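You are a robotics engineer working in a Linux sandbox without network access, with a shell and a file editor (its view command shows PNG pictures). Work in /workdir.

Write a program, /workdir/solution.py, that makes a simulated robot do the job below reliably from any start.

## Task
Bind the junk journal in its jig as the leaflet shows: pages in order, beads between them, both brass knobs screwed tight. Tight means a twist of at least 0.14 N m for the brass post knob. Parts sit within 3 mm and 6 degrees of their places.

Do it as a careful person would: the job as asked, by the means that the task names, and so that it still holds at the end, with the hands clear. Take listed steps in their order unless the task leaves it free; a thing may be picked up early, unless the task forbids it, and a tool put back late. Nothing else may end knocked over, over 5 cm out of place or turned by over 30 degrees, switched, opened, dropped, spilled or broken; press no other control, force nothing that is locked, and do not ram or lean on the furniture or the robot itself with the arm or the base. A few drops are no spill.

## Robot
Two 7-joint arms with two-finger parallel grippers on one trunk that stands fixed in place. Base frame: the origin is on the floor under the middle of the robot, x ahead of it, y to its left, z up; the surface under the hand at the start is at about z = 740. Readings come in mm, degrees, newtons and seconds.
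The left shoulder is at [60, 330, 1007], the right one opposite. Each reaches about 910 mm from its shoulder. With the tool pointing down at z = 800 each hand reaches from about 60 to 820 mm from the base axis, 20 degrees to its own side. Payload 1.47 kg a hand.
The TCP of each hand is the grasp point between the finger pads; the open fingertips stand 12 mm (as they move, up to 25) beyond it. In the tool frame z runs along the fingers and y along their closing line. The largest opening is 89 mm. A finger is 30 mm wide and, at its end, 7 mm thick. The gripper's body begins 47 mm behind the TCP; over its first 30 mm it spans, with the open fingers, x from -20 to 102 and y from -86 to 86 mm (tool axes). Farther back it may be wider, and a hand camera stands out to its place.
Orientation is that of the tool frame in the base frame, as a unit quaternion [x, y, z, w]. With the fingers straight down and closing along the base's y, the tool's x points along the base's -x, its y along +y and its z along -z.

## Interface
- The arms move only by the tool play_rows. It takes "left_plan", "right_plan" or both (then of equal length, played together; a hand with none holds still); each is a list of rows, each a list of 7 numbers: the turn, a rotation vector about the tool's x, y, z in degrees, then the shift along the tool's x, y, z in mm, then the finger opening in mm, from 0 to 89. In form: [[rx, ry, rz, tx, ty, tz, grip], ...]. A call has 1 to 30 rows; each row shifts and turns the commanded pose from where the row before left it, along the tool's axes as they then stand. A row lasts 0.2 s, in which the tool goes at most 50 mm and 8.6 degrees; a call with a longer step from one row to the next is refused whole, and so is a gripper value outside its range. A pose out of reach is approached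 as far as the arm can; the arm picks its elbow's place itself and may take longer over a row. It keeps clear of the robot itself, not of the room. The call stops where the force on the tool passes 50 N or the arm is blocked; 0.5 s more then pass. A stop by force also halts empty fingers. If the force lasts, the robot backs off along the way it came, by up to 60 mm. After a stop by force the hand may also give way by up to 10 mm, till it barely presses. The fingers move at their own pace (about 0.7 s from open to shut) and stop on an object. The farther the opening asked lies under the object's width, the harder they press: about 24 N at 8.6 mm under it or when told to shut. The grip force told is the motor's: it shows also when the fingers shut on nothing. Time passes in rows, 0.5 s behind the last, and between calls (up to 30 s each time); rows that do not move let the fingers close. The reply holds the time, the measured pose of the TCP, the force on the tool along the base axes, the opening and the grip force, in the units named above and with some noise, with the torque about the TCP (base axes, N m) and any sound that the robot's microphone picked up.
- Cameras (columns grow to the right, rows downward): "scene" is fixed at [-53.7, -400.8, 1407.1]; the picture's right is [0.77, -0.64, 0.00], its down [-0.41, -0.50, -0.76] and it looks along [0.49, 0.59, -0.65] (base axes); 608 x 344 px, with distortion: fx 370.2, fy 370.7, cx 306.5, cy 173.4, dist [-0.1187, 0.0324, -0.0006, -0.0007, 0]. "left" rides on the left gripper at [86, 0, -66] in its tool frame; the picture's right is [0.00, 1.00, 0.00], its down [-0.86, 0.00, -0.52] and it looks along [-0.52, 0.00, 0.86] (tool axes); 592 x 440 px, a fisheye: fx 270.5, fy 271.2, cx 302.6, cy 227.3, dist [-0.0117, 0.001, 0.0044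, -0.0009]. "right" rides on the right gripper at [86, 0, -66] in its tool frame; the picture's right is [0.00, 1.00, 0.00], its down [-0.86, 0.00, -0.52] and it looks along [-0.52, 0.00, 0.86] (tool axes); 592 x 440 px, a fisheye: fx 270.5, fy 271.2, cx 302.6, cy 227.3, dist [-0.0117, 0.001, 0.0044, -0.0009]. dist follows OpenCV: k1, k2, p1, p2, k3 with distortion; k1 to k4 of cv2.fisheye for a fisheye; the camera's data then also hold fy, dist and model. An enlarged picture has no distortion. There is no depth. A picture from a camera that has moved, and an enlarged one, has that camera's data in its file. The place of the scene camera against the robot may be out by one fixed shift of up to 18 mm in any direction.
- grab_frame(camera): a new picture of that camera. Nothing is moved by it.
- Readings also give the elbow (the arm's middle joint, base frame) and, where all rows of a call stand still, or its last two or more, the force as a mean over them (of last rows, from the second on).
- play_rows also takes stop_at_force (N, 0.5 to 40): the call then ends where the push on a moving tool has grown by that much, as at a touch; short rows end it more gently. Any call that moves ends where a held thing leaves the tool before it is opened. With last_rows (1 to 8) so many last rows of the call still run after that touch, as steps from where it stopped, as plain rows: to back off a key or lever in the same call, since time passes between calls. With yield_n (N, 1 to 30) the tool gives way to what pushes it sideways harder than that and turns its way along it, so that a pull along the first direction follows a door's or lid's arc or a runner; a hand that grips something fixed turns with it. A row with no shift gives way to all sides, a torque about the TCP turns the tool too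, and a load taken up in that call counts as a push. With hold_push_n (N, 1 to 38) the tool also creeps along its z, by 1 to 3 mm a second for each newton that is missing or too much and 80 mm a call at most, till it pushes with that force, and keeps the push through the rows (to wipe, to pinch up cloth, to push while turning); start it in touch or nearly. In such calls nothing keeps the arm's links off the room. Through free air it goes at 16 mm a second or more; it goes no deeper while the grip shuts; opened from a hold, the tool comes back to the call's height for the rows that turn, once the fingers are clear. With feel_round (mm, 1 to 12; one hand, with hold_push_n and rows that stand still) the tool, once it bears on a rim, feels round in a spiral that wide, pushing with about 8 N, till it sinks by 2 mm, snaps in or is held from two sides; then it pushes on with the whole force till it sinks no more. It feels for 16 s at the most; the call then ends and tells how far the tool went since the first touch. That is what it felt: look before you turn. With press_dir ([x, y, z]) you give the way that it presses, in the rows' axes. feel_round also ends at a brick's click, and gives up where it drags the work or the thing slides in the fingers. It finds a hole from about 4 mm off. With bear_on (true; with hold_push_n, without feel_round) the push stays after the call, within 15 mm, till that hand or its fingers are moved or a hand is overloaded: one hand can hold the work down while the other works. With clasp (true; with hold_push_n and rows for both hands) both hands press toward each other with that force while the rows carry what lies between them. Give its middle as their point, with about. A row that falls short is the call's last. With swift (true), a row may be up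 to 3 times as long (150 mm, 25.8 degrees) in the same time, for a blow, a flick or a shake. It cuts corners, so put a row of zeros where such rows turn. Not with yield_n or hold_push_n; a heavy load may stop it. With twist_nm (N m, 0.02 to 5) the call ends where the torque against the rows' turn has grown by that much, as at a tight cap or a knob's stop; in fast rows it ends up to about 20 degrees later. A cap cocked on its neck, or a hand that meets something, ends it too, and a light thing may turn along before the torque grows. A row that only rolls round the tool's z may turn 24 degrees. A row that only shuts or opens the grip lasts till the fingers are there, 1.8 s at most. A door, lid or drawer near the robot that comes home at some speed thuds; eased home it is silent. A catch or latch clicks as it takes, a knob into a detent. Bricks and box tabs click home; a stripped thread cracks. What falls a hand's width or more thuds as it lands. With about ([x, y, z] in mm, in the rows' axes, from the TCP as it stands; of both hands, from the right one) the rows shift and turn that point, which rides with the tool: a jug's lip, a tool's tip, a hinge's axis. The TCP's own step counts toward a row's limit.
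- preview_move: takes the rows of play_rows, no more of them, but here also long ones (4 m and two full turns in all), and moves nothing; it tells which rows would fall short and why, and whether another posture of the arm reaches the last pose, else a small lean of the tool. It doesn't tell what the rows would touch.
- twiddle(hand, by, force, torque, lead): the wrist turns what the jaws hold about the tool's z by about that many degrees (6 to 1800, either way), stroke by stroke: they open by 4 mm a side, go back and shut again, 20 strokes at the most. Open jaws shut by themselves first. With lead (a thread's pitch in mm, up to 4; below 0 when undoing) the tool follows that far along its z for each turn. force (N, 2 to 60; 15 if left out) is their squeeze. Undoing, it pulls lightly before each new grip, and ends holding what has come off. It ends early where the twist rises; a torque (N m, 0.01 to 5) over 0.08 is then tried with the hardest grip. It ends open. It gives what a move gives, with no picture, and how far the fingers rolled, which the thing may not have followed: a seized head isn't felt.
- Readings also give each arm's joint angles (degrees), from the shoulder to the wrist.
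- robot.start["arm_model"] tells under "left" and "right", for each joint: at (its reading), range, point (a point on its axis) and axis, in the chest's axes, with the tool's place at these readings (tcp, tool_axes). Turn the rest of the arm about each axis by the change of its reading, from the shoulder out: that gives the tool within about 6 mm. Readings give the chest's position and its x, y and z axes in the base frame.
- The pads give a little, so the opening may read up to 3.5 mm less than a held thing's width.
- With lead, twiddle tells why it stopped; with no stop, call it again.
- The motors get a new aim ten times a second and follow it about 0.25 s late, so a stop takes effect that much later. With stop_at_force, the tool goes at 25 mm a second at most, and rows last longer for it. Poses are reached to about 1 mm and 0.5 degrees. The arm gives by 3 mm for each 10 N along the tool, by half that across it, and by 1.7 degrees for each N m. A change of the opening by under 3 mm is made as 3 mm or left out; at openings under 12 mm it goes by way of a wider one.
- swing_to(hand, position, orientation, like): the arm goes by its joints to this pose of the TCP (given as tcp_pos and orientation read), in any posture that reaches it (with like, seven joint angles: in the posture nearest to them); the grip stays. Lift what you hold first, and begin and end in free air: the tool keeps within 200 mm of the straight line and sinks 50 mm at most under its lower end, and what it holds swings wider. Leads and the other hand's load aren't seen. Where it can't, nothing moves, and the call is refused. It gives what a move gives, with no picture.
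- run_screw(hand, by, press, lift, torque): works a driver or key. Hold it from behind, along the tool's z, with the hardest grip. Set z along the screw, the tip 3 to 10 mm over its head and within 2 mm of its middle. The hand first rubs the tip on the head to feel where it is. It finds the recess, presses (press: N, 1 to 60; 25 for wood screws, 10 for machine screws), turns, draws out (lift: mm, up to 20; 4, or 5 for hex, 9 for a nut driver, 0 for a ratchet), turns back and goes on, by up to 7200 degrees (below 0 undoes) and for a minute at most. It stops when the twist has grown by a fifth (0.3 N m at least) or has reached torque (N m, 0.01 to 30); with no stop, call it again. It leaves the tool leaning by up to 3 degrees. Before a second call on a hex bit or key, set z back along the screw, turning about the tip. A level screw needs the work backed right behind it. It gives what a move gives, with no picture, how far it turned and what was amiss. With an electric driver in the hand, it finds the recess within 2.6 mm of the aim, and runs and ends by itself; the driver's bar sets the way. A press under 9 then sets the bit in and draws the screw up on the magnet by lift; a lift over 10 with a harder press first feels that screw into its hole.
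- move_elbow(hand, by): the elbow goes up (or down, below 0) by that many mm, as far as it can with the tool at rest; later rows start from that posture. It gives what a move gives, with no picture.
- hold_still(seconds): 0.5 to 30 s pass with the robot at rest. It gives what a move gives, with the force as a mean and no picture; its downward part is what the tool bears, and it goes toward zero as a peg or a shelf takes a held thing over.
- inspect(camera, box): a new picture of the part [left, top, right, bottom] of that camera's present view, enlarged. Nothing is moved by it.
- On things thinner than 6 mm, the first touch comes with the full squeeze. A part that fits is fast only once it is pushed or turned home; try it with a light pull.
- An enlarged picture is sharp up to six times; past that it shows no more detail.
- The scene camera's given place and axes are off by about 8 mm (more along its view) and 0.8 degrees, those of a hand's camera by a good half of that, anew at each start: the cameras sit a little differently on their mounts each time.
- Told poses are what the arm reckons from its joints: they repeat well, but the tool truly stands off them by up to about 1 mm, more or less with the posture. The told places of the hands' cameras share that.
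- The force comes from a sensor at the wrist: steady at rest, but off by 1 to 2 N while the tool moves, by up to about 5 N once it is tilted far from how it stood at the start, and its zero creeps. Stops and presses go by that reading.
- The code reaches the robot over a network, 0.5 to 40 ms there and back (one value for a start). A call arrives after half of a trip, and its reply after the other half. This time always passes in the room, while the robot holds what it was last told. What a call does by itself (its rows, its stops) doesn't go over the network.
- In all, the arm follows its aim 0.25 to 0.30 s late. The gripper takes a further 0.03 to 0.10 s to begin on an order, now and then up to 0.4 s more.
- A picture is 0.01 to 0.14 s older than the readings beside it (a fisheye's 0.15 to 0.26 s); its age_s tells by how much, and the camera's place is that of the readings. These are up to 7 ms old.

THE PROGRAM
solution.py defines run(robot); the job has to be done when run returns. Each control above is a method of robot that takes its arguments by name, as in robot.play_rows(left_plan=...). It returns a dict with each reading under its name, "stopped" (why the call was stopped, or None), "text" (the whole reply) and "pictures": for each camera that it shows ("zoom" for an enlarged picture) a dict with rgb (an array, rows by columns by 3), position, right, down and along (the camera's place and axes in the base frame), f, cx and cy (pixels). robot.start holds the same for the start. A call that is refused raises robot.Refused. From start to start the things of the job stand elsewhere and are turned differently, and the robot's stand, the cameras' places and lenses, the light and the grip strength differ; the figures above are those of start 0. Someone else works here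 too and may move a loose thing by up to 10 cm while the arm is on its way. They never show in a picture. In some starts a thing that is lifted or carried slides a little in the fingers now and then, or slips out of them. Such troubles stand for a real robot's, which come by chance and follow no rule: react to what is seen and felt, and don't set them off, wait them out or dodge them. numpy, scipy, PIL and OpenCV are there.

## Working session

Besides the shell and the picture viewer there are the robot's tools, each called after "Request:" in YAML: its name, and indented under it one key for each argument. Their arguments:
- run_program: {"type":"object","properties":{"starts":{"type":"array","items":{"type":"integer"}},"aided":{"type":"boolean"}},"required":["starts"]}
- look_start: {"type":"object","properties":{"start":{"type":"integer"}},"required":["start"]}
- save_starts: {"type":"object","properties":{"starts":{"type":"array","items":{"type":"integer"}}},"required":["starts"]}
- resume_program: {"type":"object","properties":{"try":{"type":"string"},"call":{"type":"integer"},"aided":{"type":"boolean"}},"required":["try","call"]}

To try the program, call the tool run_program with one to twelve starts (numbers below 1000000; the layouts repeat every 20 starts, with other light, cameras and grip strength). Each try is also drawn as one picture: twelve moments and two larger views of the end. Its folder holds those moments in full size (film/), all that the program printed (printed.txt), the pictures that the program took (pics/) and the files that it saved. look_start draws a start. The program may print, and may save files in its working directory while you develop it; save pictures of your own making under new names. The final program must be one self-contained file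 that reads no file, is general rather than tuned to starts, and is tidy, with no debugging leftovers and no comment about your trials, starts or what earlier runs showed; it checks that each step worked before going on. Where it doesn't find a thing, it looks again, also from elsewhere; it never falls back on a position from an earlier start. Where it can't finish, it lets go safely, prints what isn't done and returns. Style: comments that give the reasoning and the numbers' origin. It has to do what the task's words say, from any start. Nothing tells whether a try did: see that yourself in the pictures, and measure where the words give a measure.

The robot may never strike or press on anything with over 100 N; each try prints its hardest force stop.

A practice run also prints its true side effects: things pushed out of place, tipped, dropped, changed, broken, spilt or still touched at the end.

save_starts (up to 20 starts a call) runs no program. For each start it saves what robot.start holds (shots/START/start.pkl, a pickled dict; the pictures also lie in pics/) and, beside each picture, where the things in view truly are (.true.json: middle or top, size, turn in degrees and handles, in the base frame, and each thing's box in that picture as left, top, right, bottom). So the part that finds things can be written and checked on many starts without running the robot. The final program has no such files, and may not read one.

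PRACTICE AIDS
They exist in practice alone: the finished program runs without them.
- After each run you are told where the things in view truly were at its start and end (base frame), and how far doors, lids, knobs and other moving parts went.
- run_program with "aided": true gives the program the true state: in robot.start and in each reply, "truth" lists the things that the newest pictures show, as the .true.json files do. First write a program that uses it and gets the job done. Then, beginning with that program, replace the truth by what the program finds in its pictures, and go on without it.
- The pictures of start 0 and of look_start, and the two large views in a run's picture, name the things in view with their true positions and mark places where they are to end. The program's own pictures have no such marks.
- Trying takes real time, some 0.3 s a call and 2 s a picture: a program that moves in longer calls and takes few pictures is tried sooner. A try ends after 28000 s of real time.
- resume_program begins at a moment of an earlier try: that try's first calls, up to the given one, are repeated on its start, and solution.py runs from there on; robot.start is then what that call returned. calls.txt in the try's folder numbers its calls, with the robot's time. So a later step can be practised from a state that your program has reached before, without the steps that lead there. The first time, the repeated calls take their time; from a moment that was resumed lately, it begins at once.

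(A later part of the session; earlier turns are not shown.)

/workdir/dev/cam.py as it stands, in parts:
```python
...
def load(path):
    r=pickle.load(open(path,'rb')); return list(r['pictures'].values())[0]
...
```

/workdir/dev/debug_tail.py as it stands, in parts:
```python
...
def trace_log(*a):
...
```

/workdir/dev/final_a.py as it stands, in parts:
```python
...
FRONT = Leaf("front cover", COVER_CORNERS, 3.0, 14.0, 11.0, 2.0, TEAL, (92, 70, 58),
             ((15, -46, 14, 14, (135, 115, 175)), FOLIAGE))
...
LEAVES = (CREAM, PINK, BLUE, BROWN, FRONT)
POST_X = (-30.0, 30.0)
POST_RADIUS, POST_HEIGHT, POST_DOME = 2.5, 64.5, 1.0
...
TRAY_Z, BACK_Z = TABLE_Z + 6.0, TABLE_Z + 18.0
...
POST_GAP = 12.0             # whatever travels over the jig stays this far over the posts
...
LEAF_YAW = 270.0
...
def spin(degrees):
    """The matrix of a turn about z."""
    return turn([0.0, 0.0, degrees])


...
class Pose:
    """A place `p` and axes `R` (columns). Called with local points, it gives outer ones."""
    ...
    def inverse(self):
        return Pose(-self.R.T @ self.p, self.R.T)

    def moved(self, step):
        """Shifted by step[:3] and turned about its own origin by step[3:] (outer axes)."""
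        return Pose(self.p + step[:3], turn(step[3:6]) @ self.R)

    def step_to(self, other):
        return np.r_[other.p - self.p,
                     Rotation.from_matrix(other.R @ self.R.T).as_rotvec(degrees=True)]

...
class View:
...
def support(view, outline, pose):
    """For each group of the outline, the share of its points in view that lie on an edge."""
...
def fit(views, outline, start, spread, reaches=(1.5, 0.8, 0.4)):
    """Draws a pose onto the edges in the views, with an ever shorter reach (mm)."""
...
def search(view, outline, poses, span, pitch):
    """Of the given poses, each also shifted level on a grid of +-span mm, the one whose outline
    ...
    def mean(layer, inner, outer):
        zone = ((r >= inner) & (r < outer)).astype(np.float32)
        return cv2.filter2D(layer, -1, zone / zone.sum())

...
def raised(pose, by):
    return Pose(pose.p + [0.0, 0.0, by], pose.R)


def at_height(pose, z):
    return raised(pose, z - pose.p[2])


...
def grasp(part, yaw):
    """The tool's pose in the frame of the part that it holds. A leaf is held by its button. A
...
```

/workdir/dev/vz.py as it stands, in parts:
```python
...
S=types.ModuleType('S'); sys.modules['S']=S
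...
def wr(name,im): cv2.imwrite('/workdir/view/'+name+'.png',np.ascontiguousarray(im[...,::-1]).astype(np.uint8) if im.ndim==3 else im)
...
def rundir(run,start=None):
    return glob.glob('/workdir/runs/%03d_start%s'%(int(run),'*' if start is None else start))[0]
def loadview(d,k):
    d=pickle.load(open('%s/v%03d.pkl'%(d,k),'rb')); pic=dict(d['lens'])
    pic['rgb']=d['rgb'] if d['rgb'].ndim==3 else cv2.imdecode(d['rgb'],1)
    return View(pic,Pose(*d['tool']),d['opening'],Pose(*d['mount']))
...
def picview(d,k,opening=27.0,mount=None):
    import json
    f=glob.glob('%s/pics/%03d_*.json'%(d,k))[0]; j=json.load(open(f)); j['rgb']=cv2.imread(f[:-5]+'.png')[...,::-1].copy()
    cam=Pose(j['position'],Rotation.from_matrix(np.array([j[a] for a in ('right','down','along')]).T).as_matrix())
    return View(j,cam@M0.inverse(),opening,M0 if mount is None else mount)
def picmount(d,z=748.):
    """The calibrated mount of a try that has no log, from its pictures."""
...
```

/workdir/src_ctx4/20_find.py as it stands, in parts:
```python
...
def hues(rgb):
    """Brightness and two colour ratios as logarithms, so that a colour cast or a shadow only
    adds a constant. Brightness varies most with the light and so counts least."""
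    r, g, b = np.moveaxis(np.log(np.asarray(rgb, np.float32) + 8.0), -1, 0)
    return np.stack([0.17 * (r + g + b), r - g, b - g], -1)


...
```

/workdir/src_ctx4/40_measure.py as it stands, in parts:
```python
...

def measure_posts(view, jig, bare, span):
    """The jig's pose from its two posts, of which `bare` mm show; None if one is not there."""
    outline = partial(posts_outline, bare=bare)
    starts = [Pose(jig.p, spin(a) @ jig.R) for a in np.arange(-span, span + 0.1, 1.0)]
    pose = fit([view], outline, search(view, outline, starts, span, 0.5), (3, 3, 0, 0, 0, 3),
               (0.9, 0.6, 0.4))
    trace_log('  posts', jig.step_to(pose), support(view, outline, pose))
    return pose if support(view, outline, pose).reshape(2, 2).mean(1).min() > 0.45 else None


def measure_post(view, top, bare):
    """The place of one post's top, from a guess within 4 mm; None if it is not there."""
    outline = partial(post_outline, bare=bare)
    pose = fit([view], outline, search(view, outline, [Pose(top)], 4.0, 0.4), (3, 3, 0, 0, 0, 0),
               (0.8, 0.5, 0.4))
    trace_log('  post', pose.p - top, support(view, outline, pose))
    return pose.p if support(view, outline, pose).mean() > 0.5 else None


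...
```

```bash
cd /workdir/dev; cat > t_yaw.py <<'E'
from vz import *
import json
d=rundir(60,105)
for z in (747.2,747.7,748.1):
    m=picmount(d,z)
    for k,lv in ((117,0),(221,11),(312,22),(403,33),(487,44),(506,44),(572,44),(590,44)):
        v=picview(d,k,27,m)
        t=v.tool
        jig=t@(Pose([0,0,POST_HEIGHT+POST_GAP+FRONT.height])@grasp(FRONT,LEAF_YAW)).inverse()
        jig=Pose([*jig.p[:2],BACK_Z],spin(jig.yaw))
        bare=float(np.clip(POST_HEIGHT-lv-12,7,25))
        ol=partial(posts_outline,bare=bare)
        st=search(v,ol,[Pose(jig.p,spin(a)@jig.R) for a in np.arange(-4,4.1,1.)],4,.5)
        r=[]
        for zs in (0,1.5):
            p=fit([v],ol,st,(3,3,zs,0,0,3),(.9,.6,.4)); r+=[jig.step_to(p)[[0,1,2,5]],support(v,ol,p)]
        print(z,k,jig.p[:2],round(jig.yaw,1),*r)
E
python3 t_yaw.py
```

```text
/workdir/runs/060_start105 blue page [0.26 0.23 0.23 0.13 0.16 0.25 0.14 0.24] [ 0.05 -3.45  6.35 -0.3  -0.19  0.38]
747.2 117 [474.44 121.8 ] 0.0 [ 0.58 -0.17  0.   -0.13] [1.   0.96 0.94 0.67] [ 0.51 -0.17 -0.5  -0.16] [1.   1.   0.97 1.  ]
747.2 221 [475.2  122.26] -0.3 [-0.92 -0.72  0.    0.2 ] [0.75 1.   0.91 0.54] [-1.04 -0.71 -0.6   0.15] [0.75 1.   0.91 1.  ]
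747.2 312 [473.54 121.18] 0.1 [ 1.17  0.48  0.   -0.27] [0.72 1.   0.81 0.25] [ 1.    0.49 -0.72 -0.35] [0.72 1.   0.75 1.  ]
747.2 403 [475.07 120.79] -0.2 [ 0.27  0.89  0.   -0.07] [0.62 1.   0.75 0.33] [ 0.14  0.89 -0.65 -0.15] [0.59 1.   0.62 1.  ]
747.2 487 [475.93 122.36] -0.4 [-0.4  -0.79  0.    0.13] [0.94 1.   0.84 0.21] [-0.6  -0.78 -0.79  0.07] [0.94 1.   0.84 1.  ]
747.2 506 [475.03 124.46] 2.9 [-4.41  4.29  0.   -2.63] [0.5  0.21 0.19 0.  ] [-4.25  4.27  0.08 -2.56] [0.5  0.25 0.22 0.04]
747.2 572 [474.67 123.32] 3.2 [ 0.48 -4.15  0.    2.04] [0.72 0.42 0.78 1.  ] [ 0.24 -4.11  0.68  1.89] [0.5  0.38 0.69 1.  ]
747.2 590 [475.27 122.48] -0.2 [-3.83  2.26  0.    4.64] [0.41 0.46 0.62 0.33] [-3.48  2.16 -0.91  5.06] [0.34 0.79 0.62 0.38]
747.7 117 [474.44 121.8 ] 0.0 [ 0.51 -0.17  0.   -0.16] [1.   1.   0.94 1.  ] [ 0.51 -0.17  0.01 -0.16] [1.   1.   0.94 1.  ]
747.7 221 [475.2  122.26] -0.3 [-1.04 -0.71  0.    0.15] [0.75 1.   0.91 0.96] [-1.04 -0.71 -0.1   0.15] [0.75 1.   0.91 0.96]
747.7 312 [473.54 121.18] 0.1 [ 1.    0.48  0.   -0.35] [0.72 1.   0.69 1.  ] [ 1.    0.49 -0.22 -0.35] [0.72 1.   0.75 1.  ]
747.7 403 [475.07 120.79] -0.2 [ 0.13  0.88  0.   -0.15] [0.62 1.   0.59 1.  ] [ 0.14  0.89 -0.16 -0.15] [0.59 1.   0.62 1.  ]
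747.7 487 [475.93 122.36] -0.4 [-0.58 -0.79  0.    0.07] [0.94 1.   0.84 1.  ] [-0.6  -0.78 -0.3   0.07] [0.94 1.   0.84 1.  ]
747.7 506 [475.03 124.46] 2.9 [-2.87  1.69  0.    3.05] [0.31 0.67 0.38 0.08] [-3.02  1.68 -0.43  3.06] [0.28 0.62 0.47 0.08]
747.7 572 [474.67 123.32] 3.2 [ 0.73 -1.31  0.   -3.29] [0.91 1.   0.81 1.  ] [ 0.69 -1.31 -0.37 -3.31] [0.91 1.   0.78 1.  ]
747.7 590 [475.27 122.48] -0.2 [-3.16  2.71  0.    4.26] [0.66 0.58 0.66 0.12] [-3.35  2.7  -0.94  4.13] [0.66 0.54 0.62 0.38]
/workdir/runs/060_start105 blue page [0.26 0.23 0.23 0.13 0.16 0.25 0.14 0.24] [ 0.05 -3.45  5.45 -0.3  -0.19  0.38]
748.1 117 [474.44 121.8 ] 0.0 [ 0.58 -0.16  0.   -0.13] [1.   0.96 0.94 1.  ] [ 0.51 -0.17  0.41 -0.16] [1.   1.   0.94 1.  ]
748.1 221 [475.2  122.26] -0.3 [-1.06 -0.7   0.    0.14] [0.75 1.   0.91 0.92] [-1.04 -0.71  0.3   0.15] [0.78 1.   0.91 0.96]
748.1 312 [473.54 121.18] 0.1 [ 1.01  0.5   0.   -0.35] [0.72 1.   0.78 1.  ] [ 1.    0.5   0.18 -0.35] [0.72 1.   0.75 1.  ]
748.1 403 [475.07 120.79] -0.2 [ 0.15  0.91  0.   -0.14] [0.59 1.   0.66 1.  ] [ 0.14  0.9   0.24 -0.15] [0.62 1.   0.62 1.  ]
748.1 487 [475.93 122.36] -0.4 [-0.6  -0.77  0.    0.08] [0.94 1.   0.84 1.  ] [-0.6  -0.78  0.1   0.07] [0.94 1.   0.84 1.  ]
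748.1 506 [475.03 124.46] 2.9 [-3.07 -0.93  0.   -1.87] [0.31 0.62 0.12 0.38] [-3.07 -0.85 -0.66 -1.9 ] [0.28 0.67 0.16 0.46]
748.1 572 [474.67 123.32] 3.2 [ 0.82 -4.18  0.    2.19] [0.72 0.21 0.81 1.  ] [ 0.49 -4.18  0.92  2.09] [0.69 0.33 0.78 1.  ]
748.1 590 [475.27 122.48] -0.2 [-3.3   2.69  0.    4.17] [0.66 0.54 0.62 0.38] [-3.35  2.7  -0.54  4.14] [0.69 0.54 0.59 0.38]
```

```bash
cd /workdir/dev; cat > t_yaw.py <<'E'
from vz import *
import json
d=rundir(60,105)
m0=picmount(d,747.2)
rng=np.random.default_rng(0)
for z in (746.4,746.8,747.2,747.6,748.4,748.8):
    m=Pose(m0.p-[0,0,z-747.2],m0.R)
    for k,lv in ((487,44),):
      v=picview(d,k,27,m)
      for rep in range(5):
        t=v.tool
        jig=t@(Pose([0,0,POST_HEIGHT+POST_GAP+FRONT.height])@grasp(FRONT,LEAF_YAW)).inverse()
        jig=Pose([*jig.p[:2]+rng.normal(0,.3,2),BACK_Z],spin(jig.yaw+rng.normal(0,.2)))
        bare=float(np.clip(POST_HEIGHT-lv-12,7,25))
        ol=partial(posts_outline,bare=bare)
        st=search(v,ol,[Pose(jig.p,spin(a)@jig.R) for a in np.arange(-4,4.1,1.)],4,.5)
        r=[]
        for zs in (0,1.5):
            p=fit([v],ol,st,(3,3,zs,0,0,3),(.9,.6,.4)); r+=[np.r_[p.p,p.yaw],support(v,ol,p)]
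        print(z,k,*r)
v=picview(d,487,27,m0)
wr('a',cv2.resize(v.rgb,None,fx=1.5,fy=1.5))
E
python3 t_yaw.py
```

```text
746.4 487 [473.63 119.   758.     3.78] [0.62 0.38 0.5  0.38] [473.51 118.95 756.26   3.81] [0.62 0.5  0.66 0.58]
746.4 487 [475.74 123.41 758.     3.32] [0.97 1.   0.72 0.58] [475.73 123.41 757.92   3.32] [0.97 1.   0.69 0.54]
746.4 487 [475.69 119.1  758.    -4.91] [0.94 1.   0.66 0.54] [475.65 119.1  757.87  -4.92] [0.94 1.   0.69 0.5 ]
746.4 487 [475.74 123.41 758.     3.33] [0.97 1.   0.69 0.58] [475.73 123.4  757.93   3.31] [0.97 1.   0.69 0.54]
746.4 487 [475.74 123.41 758.     3.32] [0.94 1.   0.66 0.58] [475.73 123.4  757.92   3.32] [0.97 1.   0.69 0.54]
746.8 487 [474.92 121.6  758.    -0.5 ] [0.94 0.17 0.84 1.  ] [475.33 121.59 756.81  -0.31] [0.94 1.   0.84 1.  ]
746.8 487 [475.67 123.41 758.     3.3 ] [0.94 1.   0.75 0.46] [475.73 123.41 758.31   3.32] [0.94 1.   0.72 0.54]
746.8 487 [475.67 123.41 758.     3.3 ] [0.94 1.   0.75 0.46] [475.73 123.41 758.32   3.32] [0.94 1.   0.72 0.54]
746.8 487 [475.67 123.42 758.     3.31] [0.94 1.   0.72 0.5 ] [475.73 123.41 758.32   3.32] [0.97 1.   0.72 0.54]
746.8 487 [475.67 123.41 758.     3.3 ] [0.94 1.   0.75 0.46] [475.73 123.4  758.32   3.32] [0.94 1.   0.69 0.54]
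747.2 487 [475.53 121.58 758.    -0.26] [0.94 1.   0.84 0.21] [475.34 121.59 757.21  -0.32] [0.94 1.   0.84 1.  ]
747.2 487 [475.53 121.58 758.    -0.26] [0.94 1.   0.84 0.21] [475.34 121.58 757.21  -0.31] [0.94 1.   0.84 1.  ]
747.2 487 [473.82 118.99 758.     3.94] [0.69 0.46 0.5  0.38] [473.53 118.96 756.95   3.83] [0.62 0.46 0.62 0.62]
747.2 487 [475.53 121.58 758.    -0.26] [0.94 1.   0.84 0.21] [475.34 121.59 757.21  -0.32] [0.94 1.   0.84 1.  ]
747.2 487 [475.53 121.58 758.    -0.26] [0.94 1.   0.84 0.21] [475.34 121.59 757.21  -0.31] [0.94 1.   0.84 1.  ]
747.6 487 [475.43 123.34 758.     3.07] [0.94 1.   0.84 0.58] [475.73 123.4  759.1    3.31] [0.97 1.   0.75 0.54]
747.6 487 [475.43 123.34 758.     3.09] [0.94 1.   0.81 0.46] [475.72 123.39 759.06   3.28] [0.97 1.   0.75 0.58]
747.6 487 [475.38 121.58 758.    -0.3 ] [0.94 1.   0.81 1.  ] [475.34 121.59 757.61  -0.32] [0.94 1.   0.84 1.  ]
747.6 487 [475.38 121.57 758.    -0.31] [0.94 1.   0.81 1.  ] [475.34 121.59 757.6   -0.32] [0.94 1.   0.81 1.  ]
747.6 487 [475.38 121.57 758.    -0.31] [0.94 1.   0.84 1.  ] [475.34 121.59 757.61  -0.32] [0.94 1.   0.84 1.  ]
748.4 487 [475.37 121.6  758.    -0.28] [0.94 1.   0.81 1.  ] [475.34 121.59 758.41  -0.32] [0.94 1.   0.84 1.  ]
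748.4 487 [475.38 121.59 758.    -0.29] [0.94 1.   0.81 1.  ] [475.34 121.59 758.4   -0.32] [0.94 1.   0.84 1.  ]
748.4 487 [475.37 121.6  758.    -0.28] [0.94 1.   0.84 1.  ] [475.34 121.59 758.4   -0.32] [0.94 1.   0.84 1.  ]
748.4 487 [475.37 121.6  758.    -0.29] [0.94 1.   0.81 1.  ] [475.34 121.59 758.4   -0.32] [0.94 1.   0.84 1.  ]
748.4 487 [475.37 121.6  758.    -0.28] [0.94 1.   0.81 1.  ] [475.34 121.59 758.41  -0.32] [0.94 1.   0.81 1.  ]
748.8 487 [475.58 121.59 758.    -0.23] [0.94 0.29 0.81 1.  ] [475.34 121.59 758.8   -0.32] [0.94 1.   0.81 1.  ]
748.8 487 [475.58 121.59 758.    -0.22] [0.94 0.33 0.84 1.  ] [475.34 121.59 758.8   -0.31] [0.94 1.   0.84 1.  ]
748.8 487 [475.58 121.59 758.    -0.22] [0.94 0.33 0.81 1.  ] [475.34 121.59 758.8   -0.32] [0.94 1.   0.84 1.  ]
748.8 487 [475.58 121.59 758.    -0.22] [0.97 0.33 0.81 1.  ] [475.34 121.59 758.8   -0.31] [0.94 1.   0.84 1.  ]
748.8 487 [475.58 121.59 758.    -0.22] [0.97 0.33 0.84 1.  ] [475.34 121.59 758.8   -0.32] [0.94 1.   0.81 1.  ]
```

View /workdir/view/a.png

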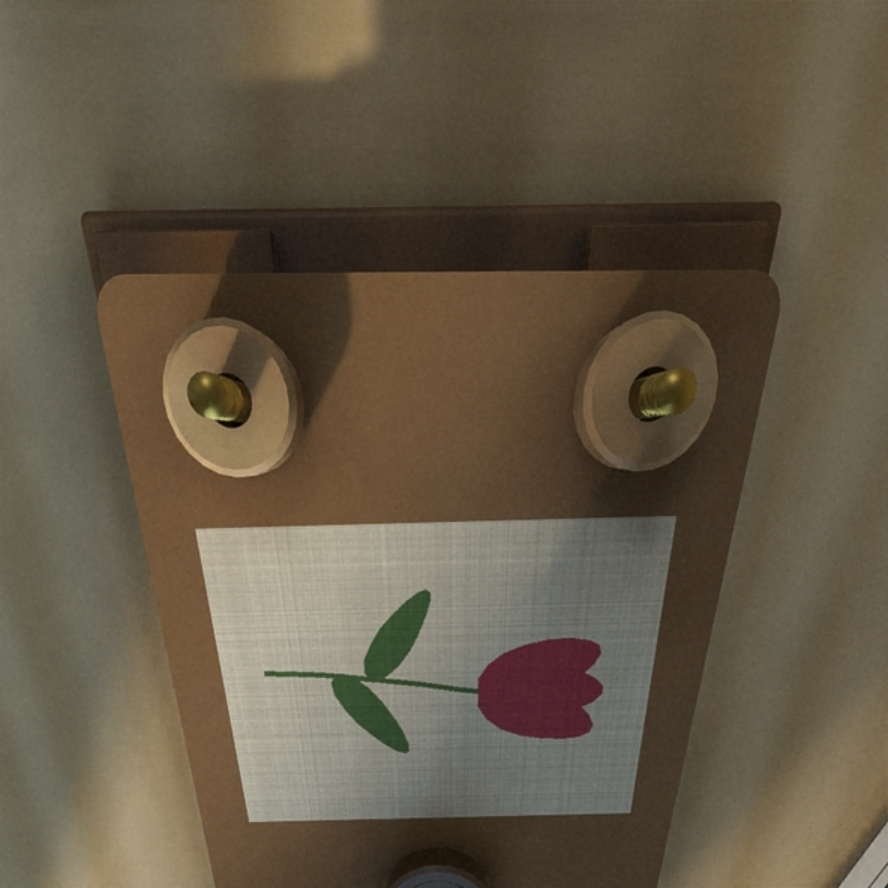

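```bash
cd /workdir/dev; python3 - <<'E'
p='src/40_measure.py'; s=open(p).read()
old=s[s.index('def measure_posts('):s.index('def measure_post(')]
new='''def measure_posts(view, jig, bare, span):
    """The jig's pose from its two posts, of which `bare` mm show; None if one is not there.
    The camera's height may be out by a millimetre, which spreads the posts in the picture. A
    bead's bore can then pass for a post's flank, so several heights compete."""
    outline, fits = partial(posts_outline, bare=bare), []
    for rise in (-1.0, 0.0, 1.0):
        starts = [jig.moved([0, 0, rise, 0, 0, a]) for a in np.arange(-span, span + 0.1, 1.0)]
        pose = fit([view], outline, search(view, outline, starts, span, 0.5),
                   (3, 3, 1.5, 0, 0, 3), (0.9, 0.6, 0.4))
        fits.append((support(view, outline, pose).reshape(2, 2), pose))
    shares, pose = max(fits, key=lambda one: one[0].sum())
    trace_log('  posts', jig.step_to(pose), shares.ravel())
    return at_height(pose, jig.p[2]) if shares.mean(1).min() > 0.5 else None


'''
s=s.replace(old,new); open(p,'w').write(s)
E
cat > t_posts2.py <<'E'
from vz import *
import re,time
def state(d,k):
    ks=[int(f[-7:-4]) for f in glob.glob(d+'/s[0-9][0-9][0-9].pkl') if int(f[-7:-4])<k]
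    return pickle.load(open(d+'/s%03d.pkl'%max(ks),'rb'))
cases=[]
for d in sorted(glob.glob('/workdir/runs/05[37]_*')):
    log=open(d+'/log.txt').read(); pz=float(re.search(r'mount (\S+)',log)[1])
    for m in re.finditer(r'#(\d+)\s+posts ',log):
        k=int(m[1]); st=state(d,k)
        done=[l for l in log.split('\n') if ' DONE ' in l and int(l.split()[0][1:])<k]
        lv=11.0*sum('DONE the' in l for l in done)
        if lv>=33: cases.append((d[-7:],k,pz,loadview(d,k),Pose(*st['jig']),float(np.clip(POST_HEIGHT-lv-12,7,25))))
for s,ks,bare,xy in ((105,(487,),8.5,(475.9,122.3)),(101,(419,430,450,464,487,503,530),19.5,(524.9,271.6)),(103,(501,511,532,543,564,574),8.5,(475.2,222.3))):
    d=rundir(60,s); m=picmount(d,747.2)
    for k in ks: cases.append((str(s),k,747.2,picview(d,k,27,m),Pose([*xy,BACK_Z]),bare))
last=[]
S.trace_log=lambda *a: last.append(a)
rng=np.random.default_rng(1); A=[]
for n,k,pz,v,jig,bare in cases:
    cam=v.camera; r=[]; sh=[]
    for dz in (-1.0,-.4,.3,1.0):
        v.camera=Pose(cam.p+[0,0,748-pz+dz],cam.R)
        g=jig.moved([*rng.normal(0,.7,2),0,0,0,rng.normal(0,.5)])
        p=S.measure_posts(v,g,bare,4.0); sh.append(last[-1][2])
        r.append([*p.p[:2],p.yaw] if p else [np.nan]*3)
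    r=np.array(r); sh=np.array(sh); A.append(sh)
    if not np.ptp(r,axis=0).max()<.15 or sh.min()<.5: print(n,k,pz,r.ravel(),sh.min(0))
A=np.concatenate(A); print(len(A),np.percentile(A,[0,2,10,50],axis=0))
E
time python3 t_posts2.py
```

```text
start24 458 747.9 [525.93 122.47  -0.01 525.93 122.47  -0.01 525.93 122.47  -0.01 524.84 122.57  -0.29] [0.88 0.92 0.62 0.5 ]
start26 471 747.5 [475.48 174.04  -4.28 475.74 171.79   0.01 475.74 171.79   0.01 475.74 171.79   0.02] [0.66 0.38 0.69 1.  ]
start34 394 748.0 [425.18 271.75   0.05 425.18 271.75   0.05 425.18 271.75   0.06 424.96 269.85  -3.68] [0.88 1.   0.62 0.67]
start39 416 747.0 [424.25 272.06   0.04 424.25 272.06   0.04 424.64 272.06   0.33 424.25 272.06   0.04] [1.   0.54 0.53 0.96]
start30 522 747.8 [475.23 221.89  -0.18 475.23 221.89  -0.18 474.7  219.19   4.44 475.23 221.89  -0.18] [0.75 0.46 0.59 1.  ]
start31 369 747.8 [475.43 171.93   0.39 475.14 171.9    0.22 475.14 171.9    0.22 475.14 171.9    0.22] [0.69 0.88 0.66 0.5 ]
start35 446 747.6 [475.64 272.07   0.05 475.64 272.07   0.05 475.64 272.07   0.05 475.64 272.07   0.05] [0.94 0.92 0.47 0.92]
start37 354 748.2 [427.03 323.16  -0.14 426.84 323.17  -0.25 426.84 323.17  -0.25 426.02 323.1   -0.96] [0.97 0.92 0.66 0.58]
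start42 430 748.2 [426.39 269.48   4.56 427.05 272.08  -0.07 427.05 272.08  -0.07 427.05 272.08  -0.07] [0.75 0.5  0.81 1.  ]
start47 454 747.4 [574.32 272.94   0.34 574.32 272.94   0.34 574.32 272.94   0.34 574.81 272.91   0.5 ] [0.84 0.71 0.78 1.  ]
280 [[0.59 0.38 0.47 0.5 ]
 [0.59 0.83 0.55 0.69]
 [0.65 0.88 0.62 0.96]
 [0.91 0.96 0.75 1.  ]]
real	0m49.513s
user	0m45.588s
sys	0m4.021s
```

```bash
cd /workdir/dev; cat > t_posts3.py <<'E'
src=open('t_posts2.py').read()
exec(src[:src.index('last=[]')])
def mp(view,jig,bare,span):
    one=partial(post_outline,bare=bare); both=partial(posts_outline,bare=bare)
    tops=[]
    for x in POST_X:
        st=search(view,one,[Pose(jig([x,0,POST_HEIGHT]))],span,PITCH)
        tops.append(st.p)
    d=tops[1]-tops[0]
    st=Pose([*np.mean(tops,0)[:2],jig.p[2]],spin(math.degrees(math.atan2(d[1],d[0]))))
    pose=fit([view],both,st,(3,3,1.5,0,0,3),(.9,.6,.4))
    return pose,support(view,both,pose)
for PITCH in (.5,.33,.25):
  rng=np.random.default_rng(1); A=[]; print(PITCH)
  for n,k,pz,v,jig,bare in cases:
    cam=v.camera; r=[]; sh=[]
    for dz in (-1.0,-.4,.3,1.0):
        v.camera=Pose(cam.p+[0,0,748-pz+dz],cam.R)
        g=jig.moved([*rng.normal(0,.7,2),0,0,0,rng.normal(0,.5)])
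        p,s=mp(v,g,bare,4.0); sh.append(s)
        r.append([*p.p[:2],p.yaw])
    v.camera=cam
    r=np.array(r); sh=np.array(sh); A.append(sh)
    if not np.ptp(r,axis=0).max()<.15 or sh.min()<.5: print(n,k,pz,r.ravel(),sh.min(0))
  A=np.concatenate(A); print(len(A),np.percentile(A,[0,2,10,50],axis=0))
E
time python3 t_posts3.py
```

```text
0.5
start23 409 747.6 [476.12 221.88  -0.14 475.67 221.89  -0.21 476.12 221.88  -0.14 476.12 221.88  -0.14] [0.88 0.12 0.81 1.  ]
start24 345 747.9 [525.95 122.68  -0.   525.95 122.68  -0.   525.95 122.68   0.   526.32 122.68   0.2 ] [0.78 0.58 0.69 0.96]
start26 471 747.5 [476.47 171.77   0.03 477.94 171.89  -0.23 477.89 171.87  -0.25 476.8  171.91  -0.29] [0.81 0.58 0.5  0.08]
start29 503 747.9 [526.55 122.13  -0.12 526.55 122.13  -0.13 526.55 122.13  -0.12 527.38 122.11  -0.02] [0.97 0.54 0.72 1.  ]
start31 450 747.8 [474.77 172.3    0.39 474.76 172.3    0.4  474.05 172.31   0.13 474.76 172.3    0.4 ] [0.97 0.92 0.75 0.46]
start32 389 747.2 [425.11 271.68  -0.09 425.11 271.68  -0.09 425.45 271.67   0.09 425.11 271.68  -0.09] [0.78 0.5  0.69 1.  ]
start32 510 747.2 [425.1  271.58  -0.17 425.1  271.58  -0.16 425.48 271.56   0.01 425.48 271.56   0.01] [0.88 0.58 0.69 1.  ]
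start35 446 747.6 [475.64 272.07   0.05 475.64 272.07   0.05 475.64 272.07   0.05 474.54 272.21  -0.36] [0.94 0.92 0.47 0.62]
start36 432 747.9 [575.98 222.4    0.01 575.98 222.4    0.01 575.98 222.4    0.01 575.12 222.46  -0.22] [0.91 0.92 0.75 0.46]
start37 354 748.2 [427.03 323.15  -0.14 426.84 323.17  -0.25 426.84 323.17  -0.25 426.84 323.17  -0.25] [0.97 0.92 0.66 0.62]
start37 431 748.2 [426.12 322.86  -1.11 427.09 322.88  -0.3  426.36 322.8   -0.98 427.09 322.88  -0.29] [0.56 0.38 0.44 0.62]
280 [[0.56 0.12 0.44 0.08]
 [0.59 0.58 0.5  0.62]
 [0.62 0.88 0.59 0.96]
 [0.91 0.96 0.75 1.  ]]
0.33
start26 471 747.5 [477.89 171.87  -0.25 477.01 171.76  -0.03 477.26 171.85  -0.27 476.82 171.91  -0.27] [0.88 0.58 0.53 0.  ]
start32 471 747.2 [425.18 271.7   -0.12 425.18 271.7   -0.12 425.17 271.7   -0.11 425.53 271.68   0.08] [0.91 0.54 0.69 1.  ]
start35 369 747.6 [475.75 272.05   0.12 475.49 272.04  -0.07 475.49 272.04  -0.07 475.49 272.04  -0.07] [0.88 0.96 0.59 0.58]
start35 446 747.6 [475.64 272.07   0.05 475.64 272.07   0.05 475.64 272.07   0.05 475.64 272.07   0.05] [0.94 0.92 0.47 0.92]
start36 352 747.9 [575.96 222.4    0.   575.79 222.39  -0.09 575.79 222.39  -0.08 575.79 222.39  -0.09] [0.84 0.96 0.94 0.79]
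start37 354 748.2 [427.03 323.15  -0.14 426.84 323.17  -0.25 426.84 323.17  -0.24 426.84 323.17  -0.25] [0.97 0.92 0.69 0.62]
start49 500 747.2 [525.21 121.91  -0.33 525.21 121.91  -0.33 525.21 121.91  -0.33 525.63 121.9   -0.19] [0.84 0.67 0.69 1.  ]
105 487 747.2 [475.34 121.59  -0.32 475.33 121.59  -0.32 475.34 121.59  -0.32 474.69 121.65  -0.44] [0.88 1.   0.84 0.54]
280 [[0.59 0.54 0.47 0.  ]
 [0.59 0.8  0.53 0.62]
 [0.65 0.88 0.59 0.96]
 [0.91 0.96 0.75 1.  ]]
0.25
start26 471 747.5 [477.01 171.77  -0.02 477.9  171.88  -0.24 477.21 171.85  -0.27 476.75 171.92  -0.3 ] [0.69 0.58 0.56 0.  ]
start31 450 747.8 [474.22 172.29   0.14 474.76 172.3    0.42 474.76 172.3    0.4  474.76 172.3    0.4 ] [0.91 0.25 0.72 1.  ]
start32 471 747.2 [425.18 271.7   -0.12 425.18 271.7   -0.12 425.18 271.7   -0.12 425.53 271.68   0.08] [0.94 0.54 0.69 1.  ]
start37 354 748.2 [427.04 323.15  -0.14 426.84 323.17  -0.25 426.85 323.17  -0.25 426.84 323.17  -0.25] [0.97 0.92 0.66 0.54]
280 [[0.56 0.25 0.5  0.  ]
 [0.59 0.8  0.53 0.62]
 [0.65 0.88 0.59 0.96]
 [0.91 0.96 0.75 1.  ]]
real	0m31.894s
user	0m26.578s
sys	0m5.466s
```

```bash
cd /workdir/dev; cat > t_posts3.py <<'E'
src=open('t_posts2.py').read()
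exec(src[:src.index('last=[]')])
def mp(view,jig,bare,span):
    outline, fits = partial(posts_outline, bare=bare), []
    for group in GROUPS:
        starts=[jig.moved([0,0,r,0,0,a]) for r,a in group]
        pose = fit([view], outline, search(view, outline, starts, span, 0.5),(3, 3, 1.5, 0, 0, 3), (0.9, 0.6, 0.4))
        fits.append((support(view, outline, pose), pose))
    s,p=max(fits,key=lambda o:o[0].sum())
    return p,s
for name,GROUPS in (('per yaw',[[(r,a) for r in (-1,0,1)] for a in range(-4,5)]),('per yaw fine',[[(r,a) for r in (-1,-.5,0,.5,1)] for a in range(-4,5)]),('all',[[(r,a)] for r in (-1,0,1) for a in range(-4,5)])):
  rng=np.random.default_rng(1); A=[]; print(name); t0=time.time()
  for n,k,pz,v,jig,bare in cases:
    cam=v.camera; r=[]; sh=[]
    for dz in (-1.0,-.4,.3,1.0):
        v.camera=Pose(cam.p+[0,0,748-pz+dz],cam.R)
        g=jig.moved([*rng.normal(0,.7,2),0,0,0,rng.normal(0,.5)])
        p,s=mp(v,g,bare,4.0); sh.append(s)
        r.append([*p.p[:2],p.yaw])
    v.camera=cam
    r=np.array(r); sh=np.array(sh); A.append(sh)
    if not np.ptp(r,axis=0).max()<.15 or sh.min()<.5: print(n,k,pz,r.ravel(),sh.min(0))
  A=np.concatenate(A); print(len(A),(time.time()-t0)/len(A),np.percentile(A,[0,2,10,50],axis=0))
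E
time python3 t_posts3.py
```

```text
per yaw
start24 458 747.9 [525.93 122.47  -0.01 525.93 122.47  -0.01 525.02 121.99  -1.32 525.93 122.47  -0.01] [0.88 0.92 0.62 0.83]
start39 416 747.0 [424.25 272.06   0.04 423.7  271.16  -2.09 423.7  271.15  -2.09 424.25 272.06   0.04] [1.   0.96 0.53 0.54]
start30 522 747.8 [475.23 221.89  -0.18 475.23 221.89  -0.18 475.23 221.89  -0.18 475.86 221.94   0.36] [1.   0.79 0.59 1.  ]
start31 450 747.8 [474.76 172.3    0.4  474.76 172.3    0.4  474.77 172.3    0.39 474.   172.31   0.09] [0.94 0.92 0.78 0.5 ]
start32 389 747.2 [425.11 271.68  -0.09 425.11 271.68  -0.09 425.44 271.67   0.09 425.11 271.68  -0.09] [0.78 0.5  0.69 1.  ]
start32 471 747.2 [425.18 271.7   -0.11 425.18 271.7   -0.11 425.53 271.68   0.08 424.1  271.81  -0.36] [0.88 0.54 0.72 0.71]
start32 510 747.2 [425.1  271.58  -0.16 425.1  271.58  -0.16 425.48 271.56   0.01 425.11 271.58  -0.17] [0.88 0.58 0.69 1.  ]
start35 446 747.6 [475.64 272.07   0.05 475.64 272.07   0.05 474.71 271.62  -1.36 474.7  271.63  -1.36] [0.94 0.92 0.5  0.88]
start36 352 747.9 [575.79 222.39  -0.09 575.79 222.39  -0.09 575.95 222.41  -0.   575.79 222.39  -0.09] [0.84 0.96 0.94 0.79]
start37 354 748.2 [426.02 323.1   -0.97 426.84 323.17  -0.25 426.11 323.09  -0.92 426.04 323.1   -0.94] [0.97 0.92 0.66 0.58]
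start42 430 748.2 [427.05 272.08  -0.07 427.05 272.08  -0.07 427.05 272.08  -0.07 427.76 272.06   0.28] [1.   0.62 0.78 1.  ]
start47 454 747.4 [574.32 272.94   0.34 574.32 272.94   0.34 574.32 272.94   0.33 574.8  272.91   0.5 ] [0.84 0.67 0.78 1.  ]
start49 500 747.2 [525.21 121.91  -0.33 525.21 121.91  -0.33 525.63 121.9   -0.19 525.21 121.91  -0.33] [0.84 0.67 0.69 1.  ]
280 0.34633681092943464 [[0.59 0.5  0.5  0.5 ]
 [0.59 0.74 0.56 0.71]
 [0.65 0.88 0.62 0.96]
 [0.91 0.96 0.78 1.  ]]
per yaw fine
start24 458 747.9 [525.93 122.47  -0.01 525.93 122.47  -0.01 525.02 121.99  -1.32 525.93 122.47  -0.01] [0.91 0.96 0.62 0.83]
start39 416 747.0 [424.25 272.06   0.04 423.7  271.16  -2.09 423.7  271.15  -2.09 424.25 272.06   0.04] [1.   0.96 0.53 0.54]
start30 522 747.8 [475.23 221.89  -0.18 475.23 221.89  -0.18 475.23 221.89  -0.18 475.86 221.94   0.36] [1.   0.79 0.59 1.  ]
start31 450 747.8 [474.76 172.3    0.4  474.76 172.3    0.4  474.76 172.3    0.4  474.   172.31   0.09] [0.94 0.92 0.78 0.5 ]
start32 389 747.2 [425.11 271.68  -0.09 425.11 271.68  -0.09 425.44 271.67   0.09 425.11 271.68  -0.09] [0.78 0.5  0.69 1.  ]
start32 471 747.2 [425.18 271.7   -0.11 425.18 271.7   -0.11 425.53 271.68   0.08 424.1  271.81  -0.36] [0.88 0.54 0.72 0.71]
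start32 510 747.2 [425.1  271.58  -0.16 425.1  271.58  -0.16 425.48 271.56   0.01 425.11 271.58  -0.17] [0.88 0.58 0.69 1.  ]
start35 446 747.6 [475.64 272.07   0.05 475.64 272.07   0.05 474.71 271.62  -1.36 474.7  271.63  -1.36] [0.94 0.92 0.53 0.88]
start37 354 748.2 [426.02 323.1   -0.97 426.84 323.17  -0.25 427.03 323.16  -0.13 426.04 323.1   -0.94] [0.97 0.92 0.66 0.62]
start42 430 748.2 [427.05 272.08  -0.07 427.05 272.08  -0.07 427.05 272.08  -0.07 427.76 272.06   0.28] [1.   0.62 0.78 1.  ]
start47 454 747.4 [574.32 272.94   0.34 574.32 272.94   0.34 574.32 272.94   0.34 574.8  272.91   0.5 ] [0.84 0.71 0.78 1.  ]
start49 500 747.2 [525.21 121.91  -0.33 525.21 121.91  -0.33 525.63 121.9   -0.19 525.21 121.91  -0.33] [0.84 0.67 0.69 1.  ]
280 0.40946230632918224 [[0.59 0.5  0.53 0.5 ]
 [0.59 0.76 0.56 0.71]
 [0.65 0.88 0.62 0.96]
 [0.91 0.96 0.77 1.  ]]
all
start24 458 747.9 [525.93 122.47  -0.01 525.92 122.47  -0.01 525.02 121.99  -1.32 525.01 121.98  -1.32] [0.91 0.96 0.62 0.83]
start39 416 747.0 [424.   271.11  -1.94 423.7  271.16  -2.09 423.67 271.15  -2.12 424.25 272.06   0.04] [1.   0.96 0.53 0.54]
start30 522 747.8 [475.23 221.89  -0.18 475.23 221.89  -0.18 475.23 221.89  -0.18 475.86 221.94   0.36] [1.   0.79 0.62 1.  ]
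start35 446 747.6 [475.64 272.07   0.05 475.64 272.07   0.05 474.71 271.62  -1.36 474.7  271.63  -1.37] [0.94 0.92 0.5  0.92]
start37 354 748.2 [426.02 323.1   -0.97 426.84 323.17  -0.25 426.11 323.09  -0.92 426.03 323.1   -0.96] [0.97 0.92 0.66 0.58]
280 0.8204698213509151 [[0.59 0.79 0.5  0.54]
 [0.62 0.88 0.59 0.73]
 [0.65 0.92 0.62 0.96]
 [0.91 0.96 0.78 1.  ]]
real	7m22.995s
user	6m38.251s
sys	0m44.458s
```

```bash
cd /workdir/dev; cmp final_a.py ../solution.py && echo same; cat > t_posts3.py <<'E'
src=open('t_posts2.py').read()
exec(src[:src.index('last=[]')])
def cands(view,jig,bare,span,GROUPS):
    outline, fits = partial(posts_outline, bare=bare), []
    for group in GROUPS:
        starts=[jig.moved([0,0,r,0,0,a]) for r,a in group]
        fits.append(fit([view], outline, search(view, outline, starts, span, 0.5),(3, 3, 1.5, 0, 0, 3), (0.9, 0.6, 0.4)))
    return outline,fits
rng=np.random.default_rng(1); bad={}
G=[[(r,a) for r in (-1,0,1)] for a in range(-4,5)]
for n,k,pz,v,jig,bare in cases:
    cam=v.camera; res={}
    for dz in (-1.0,-.4,.3,1.0):
        v.camera=Pose(cam.p+[0,0,748-pz+dz],cam.R)
        g=jig.moved([*rng.normal(0,.7,2),0,0,0,rng.normal(0,.5)])
        ol,fits=cands(v,g,bare,4.0,G)
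        for pitch in (.1,.5,.8):
            p=search(v,ol,fits,0.0,pitch); res.setdefault(pitch,[]).append([*p.p[:2],p.yaw,support(v,ol,p).reshape(2,2).mean(1).min()])
    v.camera=cam
    for pitch,r in res.items():
        r=np.array(r)
        if np.ptp(r[:,:3],axis=0).max()>.15 or r[:,3].min()<.6: print(pitch,n,k,r.ravel(),flush=True)
E
time python3 t_posts3.py
```

```text
same
0.1 start39 416 [424.25 272.06   0.04   0.77 424.25 272.06   0.04   0.77 424.64 272.06   0.33   0.77 424.25 272.06   0.04   0.77]
0.5 start39 416 [424.25 272.06   0.04   0.77 424.25 272.06   0.04   0.77 424.64 272.06   0.33   0.77 424.25 272.06   0.04   0.77]
0.8 start39 416 [424.25 272.06   0.04   0.77 424.25 272.06   0.04   0.77 424.64 272.06   0.33   0.77 424.25 272.06   0.04   0.77]
0.1 start31 450 [474.76 172.3    0.4    0.89 474.76 172.3    0.4    0.91 474.77 172.3    0.39   0.89 474.   172.31   0.09   0.75]
0.5 start31 450 [474.76 172.3    0.4    0.89 474.76 172.3    0.4    0.91 474.77 172.3    0.39   0.89 474.   172.31   0.09   0.75]
0.8 start31 450 [474.76 172.3    0.4    0.89 474.76 172.3    0.4    0.91 474.77 172.3    0.39   0.89 474.   172.31   0.09   0.75]
0.1 start32 389 [425.11 271.68  -0.09   0.84 425.11 271.68  -0.09   0.84 425.44 271.67   0.09   0.69 425.11 271.68  -0.09   0.84]
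0.5 start32 389 [425.11 271.68  -0.09   0.84 425.11 271.68  -0.09   0.84 425.44 271.67   0.09   0.69 425.11 271.68  -0.09   0.84]
0.8 start32 389 [425.11 271.68  -0.09   0.84 425.11 271.68  -0.09   0.84 425.44 271.67   0.09   0.69 425.11 271.68  -0.09   0.84]
0.1 start32 471 [425.18 271.7   -0.11   0.86 425.18 271.7   -0.11   0.86 425.53 271.68   0.08   0.77 424.1  271.81  -0.36   0.85]
0.5 start32 471 [425.18 271.7   -0.11   0.86 425.18 271.7   -0.11   0.86 425.53 271.68   0.08   0.77 424.1  271.81  -0.36   0.85]
0.8 start32 471 [425.18 271.7   -0.11   0.86 425.18 271.7   -0.11   0.86 425.53 271.68   0.08   0.77 424.1  271.81  -0.36   0.85]
0.1 start32 510 [425.1  271.58  -0.16   0.86 425.1  271.58  -0.16   0.86 425.48 271.56   0.01   0.79 425.11 271.58  -0.17   0.84]
0.5 start32 510 [425.1  271.58  -0.16   0.86 425.1  271.58  -0.16   0.86 425.48 271.56   0.01   0.79 425.11 271.58  -0.17   0.84]
0.8 start32 510 [425.1  271.58  -0.16   0.86 425.1  271.58  -0.16   0.86 425.48 271.56   0.01   0.79 425.11 271.58  -0.17   0.84]
0.1 start36 352 [575.79 222.39  -0.09   0.92 575.79 222.39  -0.09   0.9  575.95 222.41  -0.     0.88 575.79 222.39  -0.09   0.9 ]
0.5 start36 352 [575.79 222.39  -0.09   0.92 575.79 222.39  -0.09   0.9  575.95 222.41  -0.     0.88 575.79 222.39  -0.09   0.9 ]
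0.8 start36 352 [575.79 222.39  -0.09   0.92 575.79 222.39  -0.09   0.9  575.95 222.41  -0.     0.88 575.79 222.39  -0.09   0.9 ]
0.1 start37 354 [427.04 323.15  -0.13   0.6  426.84 323.17  -0.25   0.66 427.03 323.16  -0.13   0.66 427.02 323.15  -0.15   0.64]
0.5 start37 354 [427.04 323.15  -0.13   0.6  426.84 323.17  -0.25   0.66 427.03 323.16  -0.13   0.66 427.02 323.15  -0.15   0.64]
0.8 start37 354 [427.04 323.15  -0.13   0.6  426.84 323.17  -0.25   0.66 427.03 323.16  -0.13   0.66 427.02 323.15  -0.15   0.64]
0.1 start42 430 [427.05 272.08  -0.07   0.91 427.05 272.08  -0.07   0.91 427.05 272.08  -0.07   0.89 427.76 272.06   0.28   0.81]
0.5 start42 430 [427.05 272.08  -0.07   0.91 427.05 272.08  -0.07   0.91 427.05 272.08  -0.07   0.89 427.76 272.06   0.28   0.81]
0.8 start42 430 [427.05 272.08  -0.07   0.91 427.05 272.08  -0.07   0.91 427.05 272.08  -0.07   0.89 427.76 272.06   0.28   0.81]
0.1 start47 454 [574.32 272.94   0.34   0.88 574.32 272.94   0.34   0.88 574.32 272.94   0.33   0.88 573.81 272.97   0.22   0.69]
0.5 start47 454 [574.32 272.94   0.34   0.88 574.32 272.94   0.34   0.88 574.32 272.94   0.33   0.88 573.81 272.97   0.22   0.69]
0.8 start47 454 [574.32 272.94   0.34   0.88 574.32 272.94   0.34   0.88 574.32 272.94   0.33   0.88 573.81 272.97   0.22   0.69]
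0.1 start49 500 [525.21 121.91  -0.33   0.84 525.21 121.91  -0.33   0.84 525.63 121.9   -0.19   0.83 525.21 121.91  -0.33   0.84]
0.5 start49 500 [525.21 121.91  -0.33   0.84 525.21 121.91  -0.33   0.84 525.63 121.9   -0.19   0.83 525.21 121.91  -0.33   0.84]
0.8 start49 500 [525.21 121.91  -0.33   0.84 525.21 121.91  -0.33   0.84 525.63 121.9   -0.19   0.83 525.21 121.91  -0.33   0.84]
real	1m42.207s
user	1m30.464s
sys	0m11.726s
```

```bash
cd /workdir/dev; python3 - <<'E'
p='src/40_measure.py'; s=open(p).read()
old=s[s.index('def measure_posts('):s.index('def measure_post(')]
new='''def measure_posts(view, jig, bare, span):
    """The jig's pose from its two posts, of which `bare` mm show; None if one is not there.
    Their height is left free, as half a millimetre of it spreads them visibly in the picture.
    A bead's bore can pass for a short post's flank, so the fits for all turns compete."""
    outline = partial(posts_outline, bare=bare)

    def fitted(near, within, pitch):
        starts = [raised(near, rise) for rise in np.linspace(-1.0, 1.0, 5)]
        return fit([view], outline, search(view, outline, starts, within, pitch),
                   (3, 3, 1.5, 0, 0, 3), (0.9, 0.6, 0.4))

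    fits = [fitted(Pose(jig.p, spin(a) @ jig.R), span, 0.5) for a in np.arange(-span, span + 0.1)]
    fits.append(fitted(search(view, outline, fits, 0.0, 0.5), 1.2, 0.2))
    pose = search(view, outline, fits, 0.0, 0.5)
    trace_log('  posts', jig.step_to(pose), support(view, outline, pose))
    found = support(view, outline, pose).reshape(2, 2).mean(1).min() > 0.5
    return at_height(pose, jig.p[2]) if found else None


'''
s=s.replace(old,new); open(p,'w').write(s)
E
time python3 t_posts2.py
```

```text
start20 449 747.8 [425.68 272.37  -0.02 425.68 272.37  -0.02 425.67 272.37  -0.02 425.22 272.37  -0.16] [0.97 0.96 0.91 0.5 ]
start39 416 747.0 [424.25 272.06   0.04 424.25 272.06   0.04 424.64 272.06   0.33 424.25 272.06   0.04] [0.97 0.54 0.53 1.  ]
start31 450 747.8 [474.76 172.3    0.4  474.76 172.3    0.4  474.76 172.29   0.39 474.   172.3    0.08] [0.97 0.92 0.78 0.5 ]
start32 471 747.2 [425.18 271.7   -0.11 425.18 271.7   -0.12 425.18 271.7   -0.11 424.33 271.69  -0.51] [0.88 0.92 0.72 0.46]
start42 430 748.2 [427.05 272.08  -0.07 427.05 272.08  -0.07 427.05 272.08  -0.07 427.48 272.08   0.13] [1.   0.54 0.78 1.  ]
start47 454 747.4 [574.32 272.94   0.34 574.32 272.94   0.33 574.32 272.94   0.34 573.8  272.98   0.21] [0.84 0.92 0.78 0.42]
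280 [[0.59 0.54 0.5  0.42]
 [0.59 0.88 0.55 0.62]
 [0.62 0.88 0.59 0.96]
 [0.91 0.96 0.75 1.  ]]
real	2m6.722s
user	1m55.402s
sys	0m11.424s
```

```bash
cd /workdir/dev; grep -n "def hues" -A8 src/20_find.py; python3 - <<'E'
from vz import *
import re
H=np.array([hues(l.colour) for l in LEAVES]); print(np.linalg.norm(H[:,None]-H[None],axis=2))
names=[l.name for l in LEAVES]; D={n:[] for n in names}
for d in glob.glob('/workdir/runs/05[37]_*'):
    L=open(d+'/log.txt').read().split('\n')
    for a,b in zip(L,L[1:]):
        if ' tint ' in b:
            n=re.search(r'measure (.*?) \[',a)
            if n: D[n[1]].append(np.array(b[b.index('[')+1:-1].split(),float))
for i,n in enumerate(names):
    a=np.array(D[n]); 
    if len(a): print(n,len(a),'own',np.percentile(a[:,i],[50,99,100]),'margin to others (min)',(a-a[:,[i]]).min(0))
E
```

```text
13:def hues(rgb):
14-    """Brightness and two colour ratios as logarithms, so that a colour cast or a shadow only
15-    adds a constant. Brightness varies most with the light and so counts least."""
16-    r, g, b = np.moveaxis(np.log(np.asarray(rgb, np.float32) + 8.0), -1, 0)
17-    return np.stack([0.17 * (r + g + b), r - g, b - g], -1)
18-
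19-
20-def leaf_likeness(leaf, pitch):
21-    """A leaf with a strip of tray round it, in hues; its middle is the leaf's middle."""
[[0.   0.34 0.46 0.42 0.59]
 [0.34 0.   0.59 0.43 0.75]
 [0.46 0.59 0.   0.75 0.3 ]
 [0.42 0.43 0.75 0.   0.75]
 [0.59 0.75 0.3  0.75 0.  ]]
cream page 132 own [0.04 0.1  0.11] margin to others (min) [0.   0.21 0.3  0.25 0.4 ]
pink page 135 own [0.06 0.14 0.16] margin to others (min) [0.22 0.   0.43 0.17 0.54]
blue page 243 own [0.06 0.12 0.13] margin to others (min) [0.24 0.37 0.   0.51 0.15]
brown page 102 own [0.07 0.12 0.17] margin to others (min) [0.2  0.21 0.53 0.   0.49]
front cover 124 own [0.13 0.23 0.25] margin to others (min) [0.23 0.33 0.05 0.3  0.  ]
```

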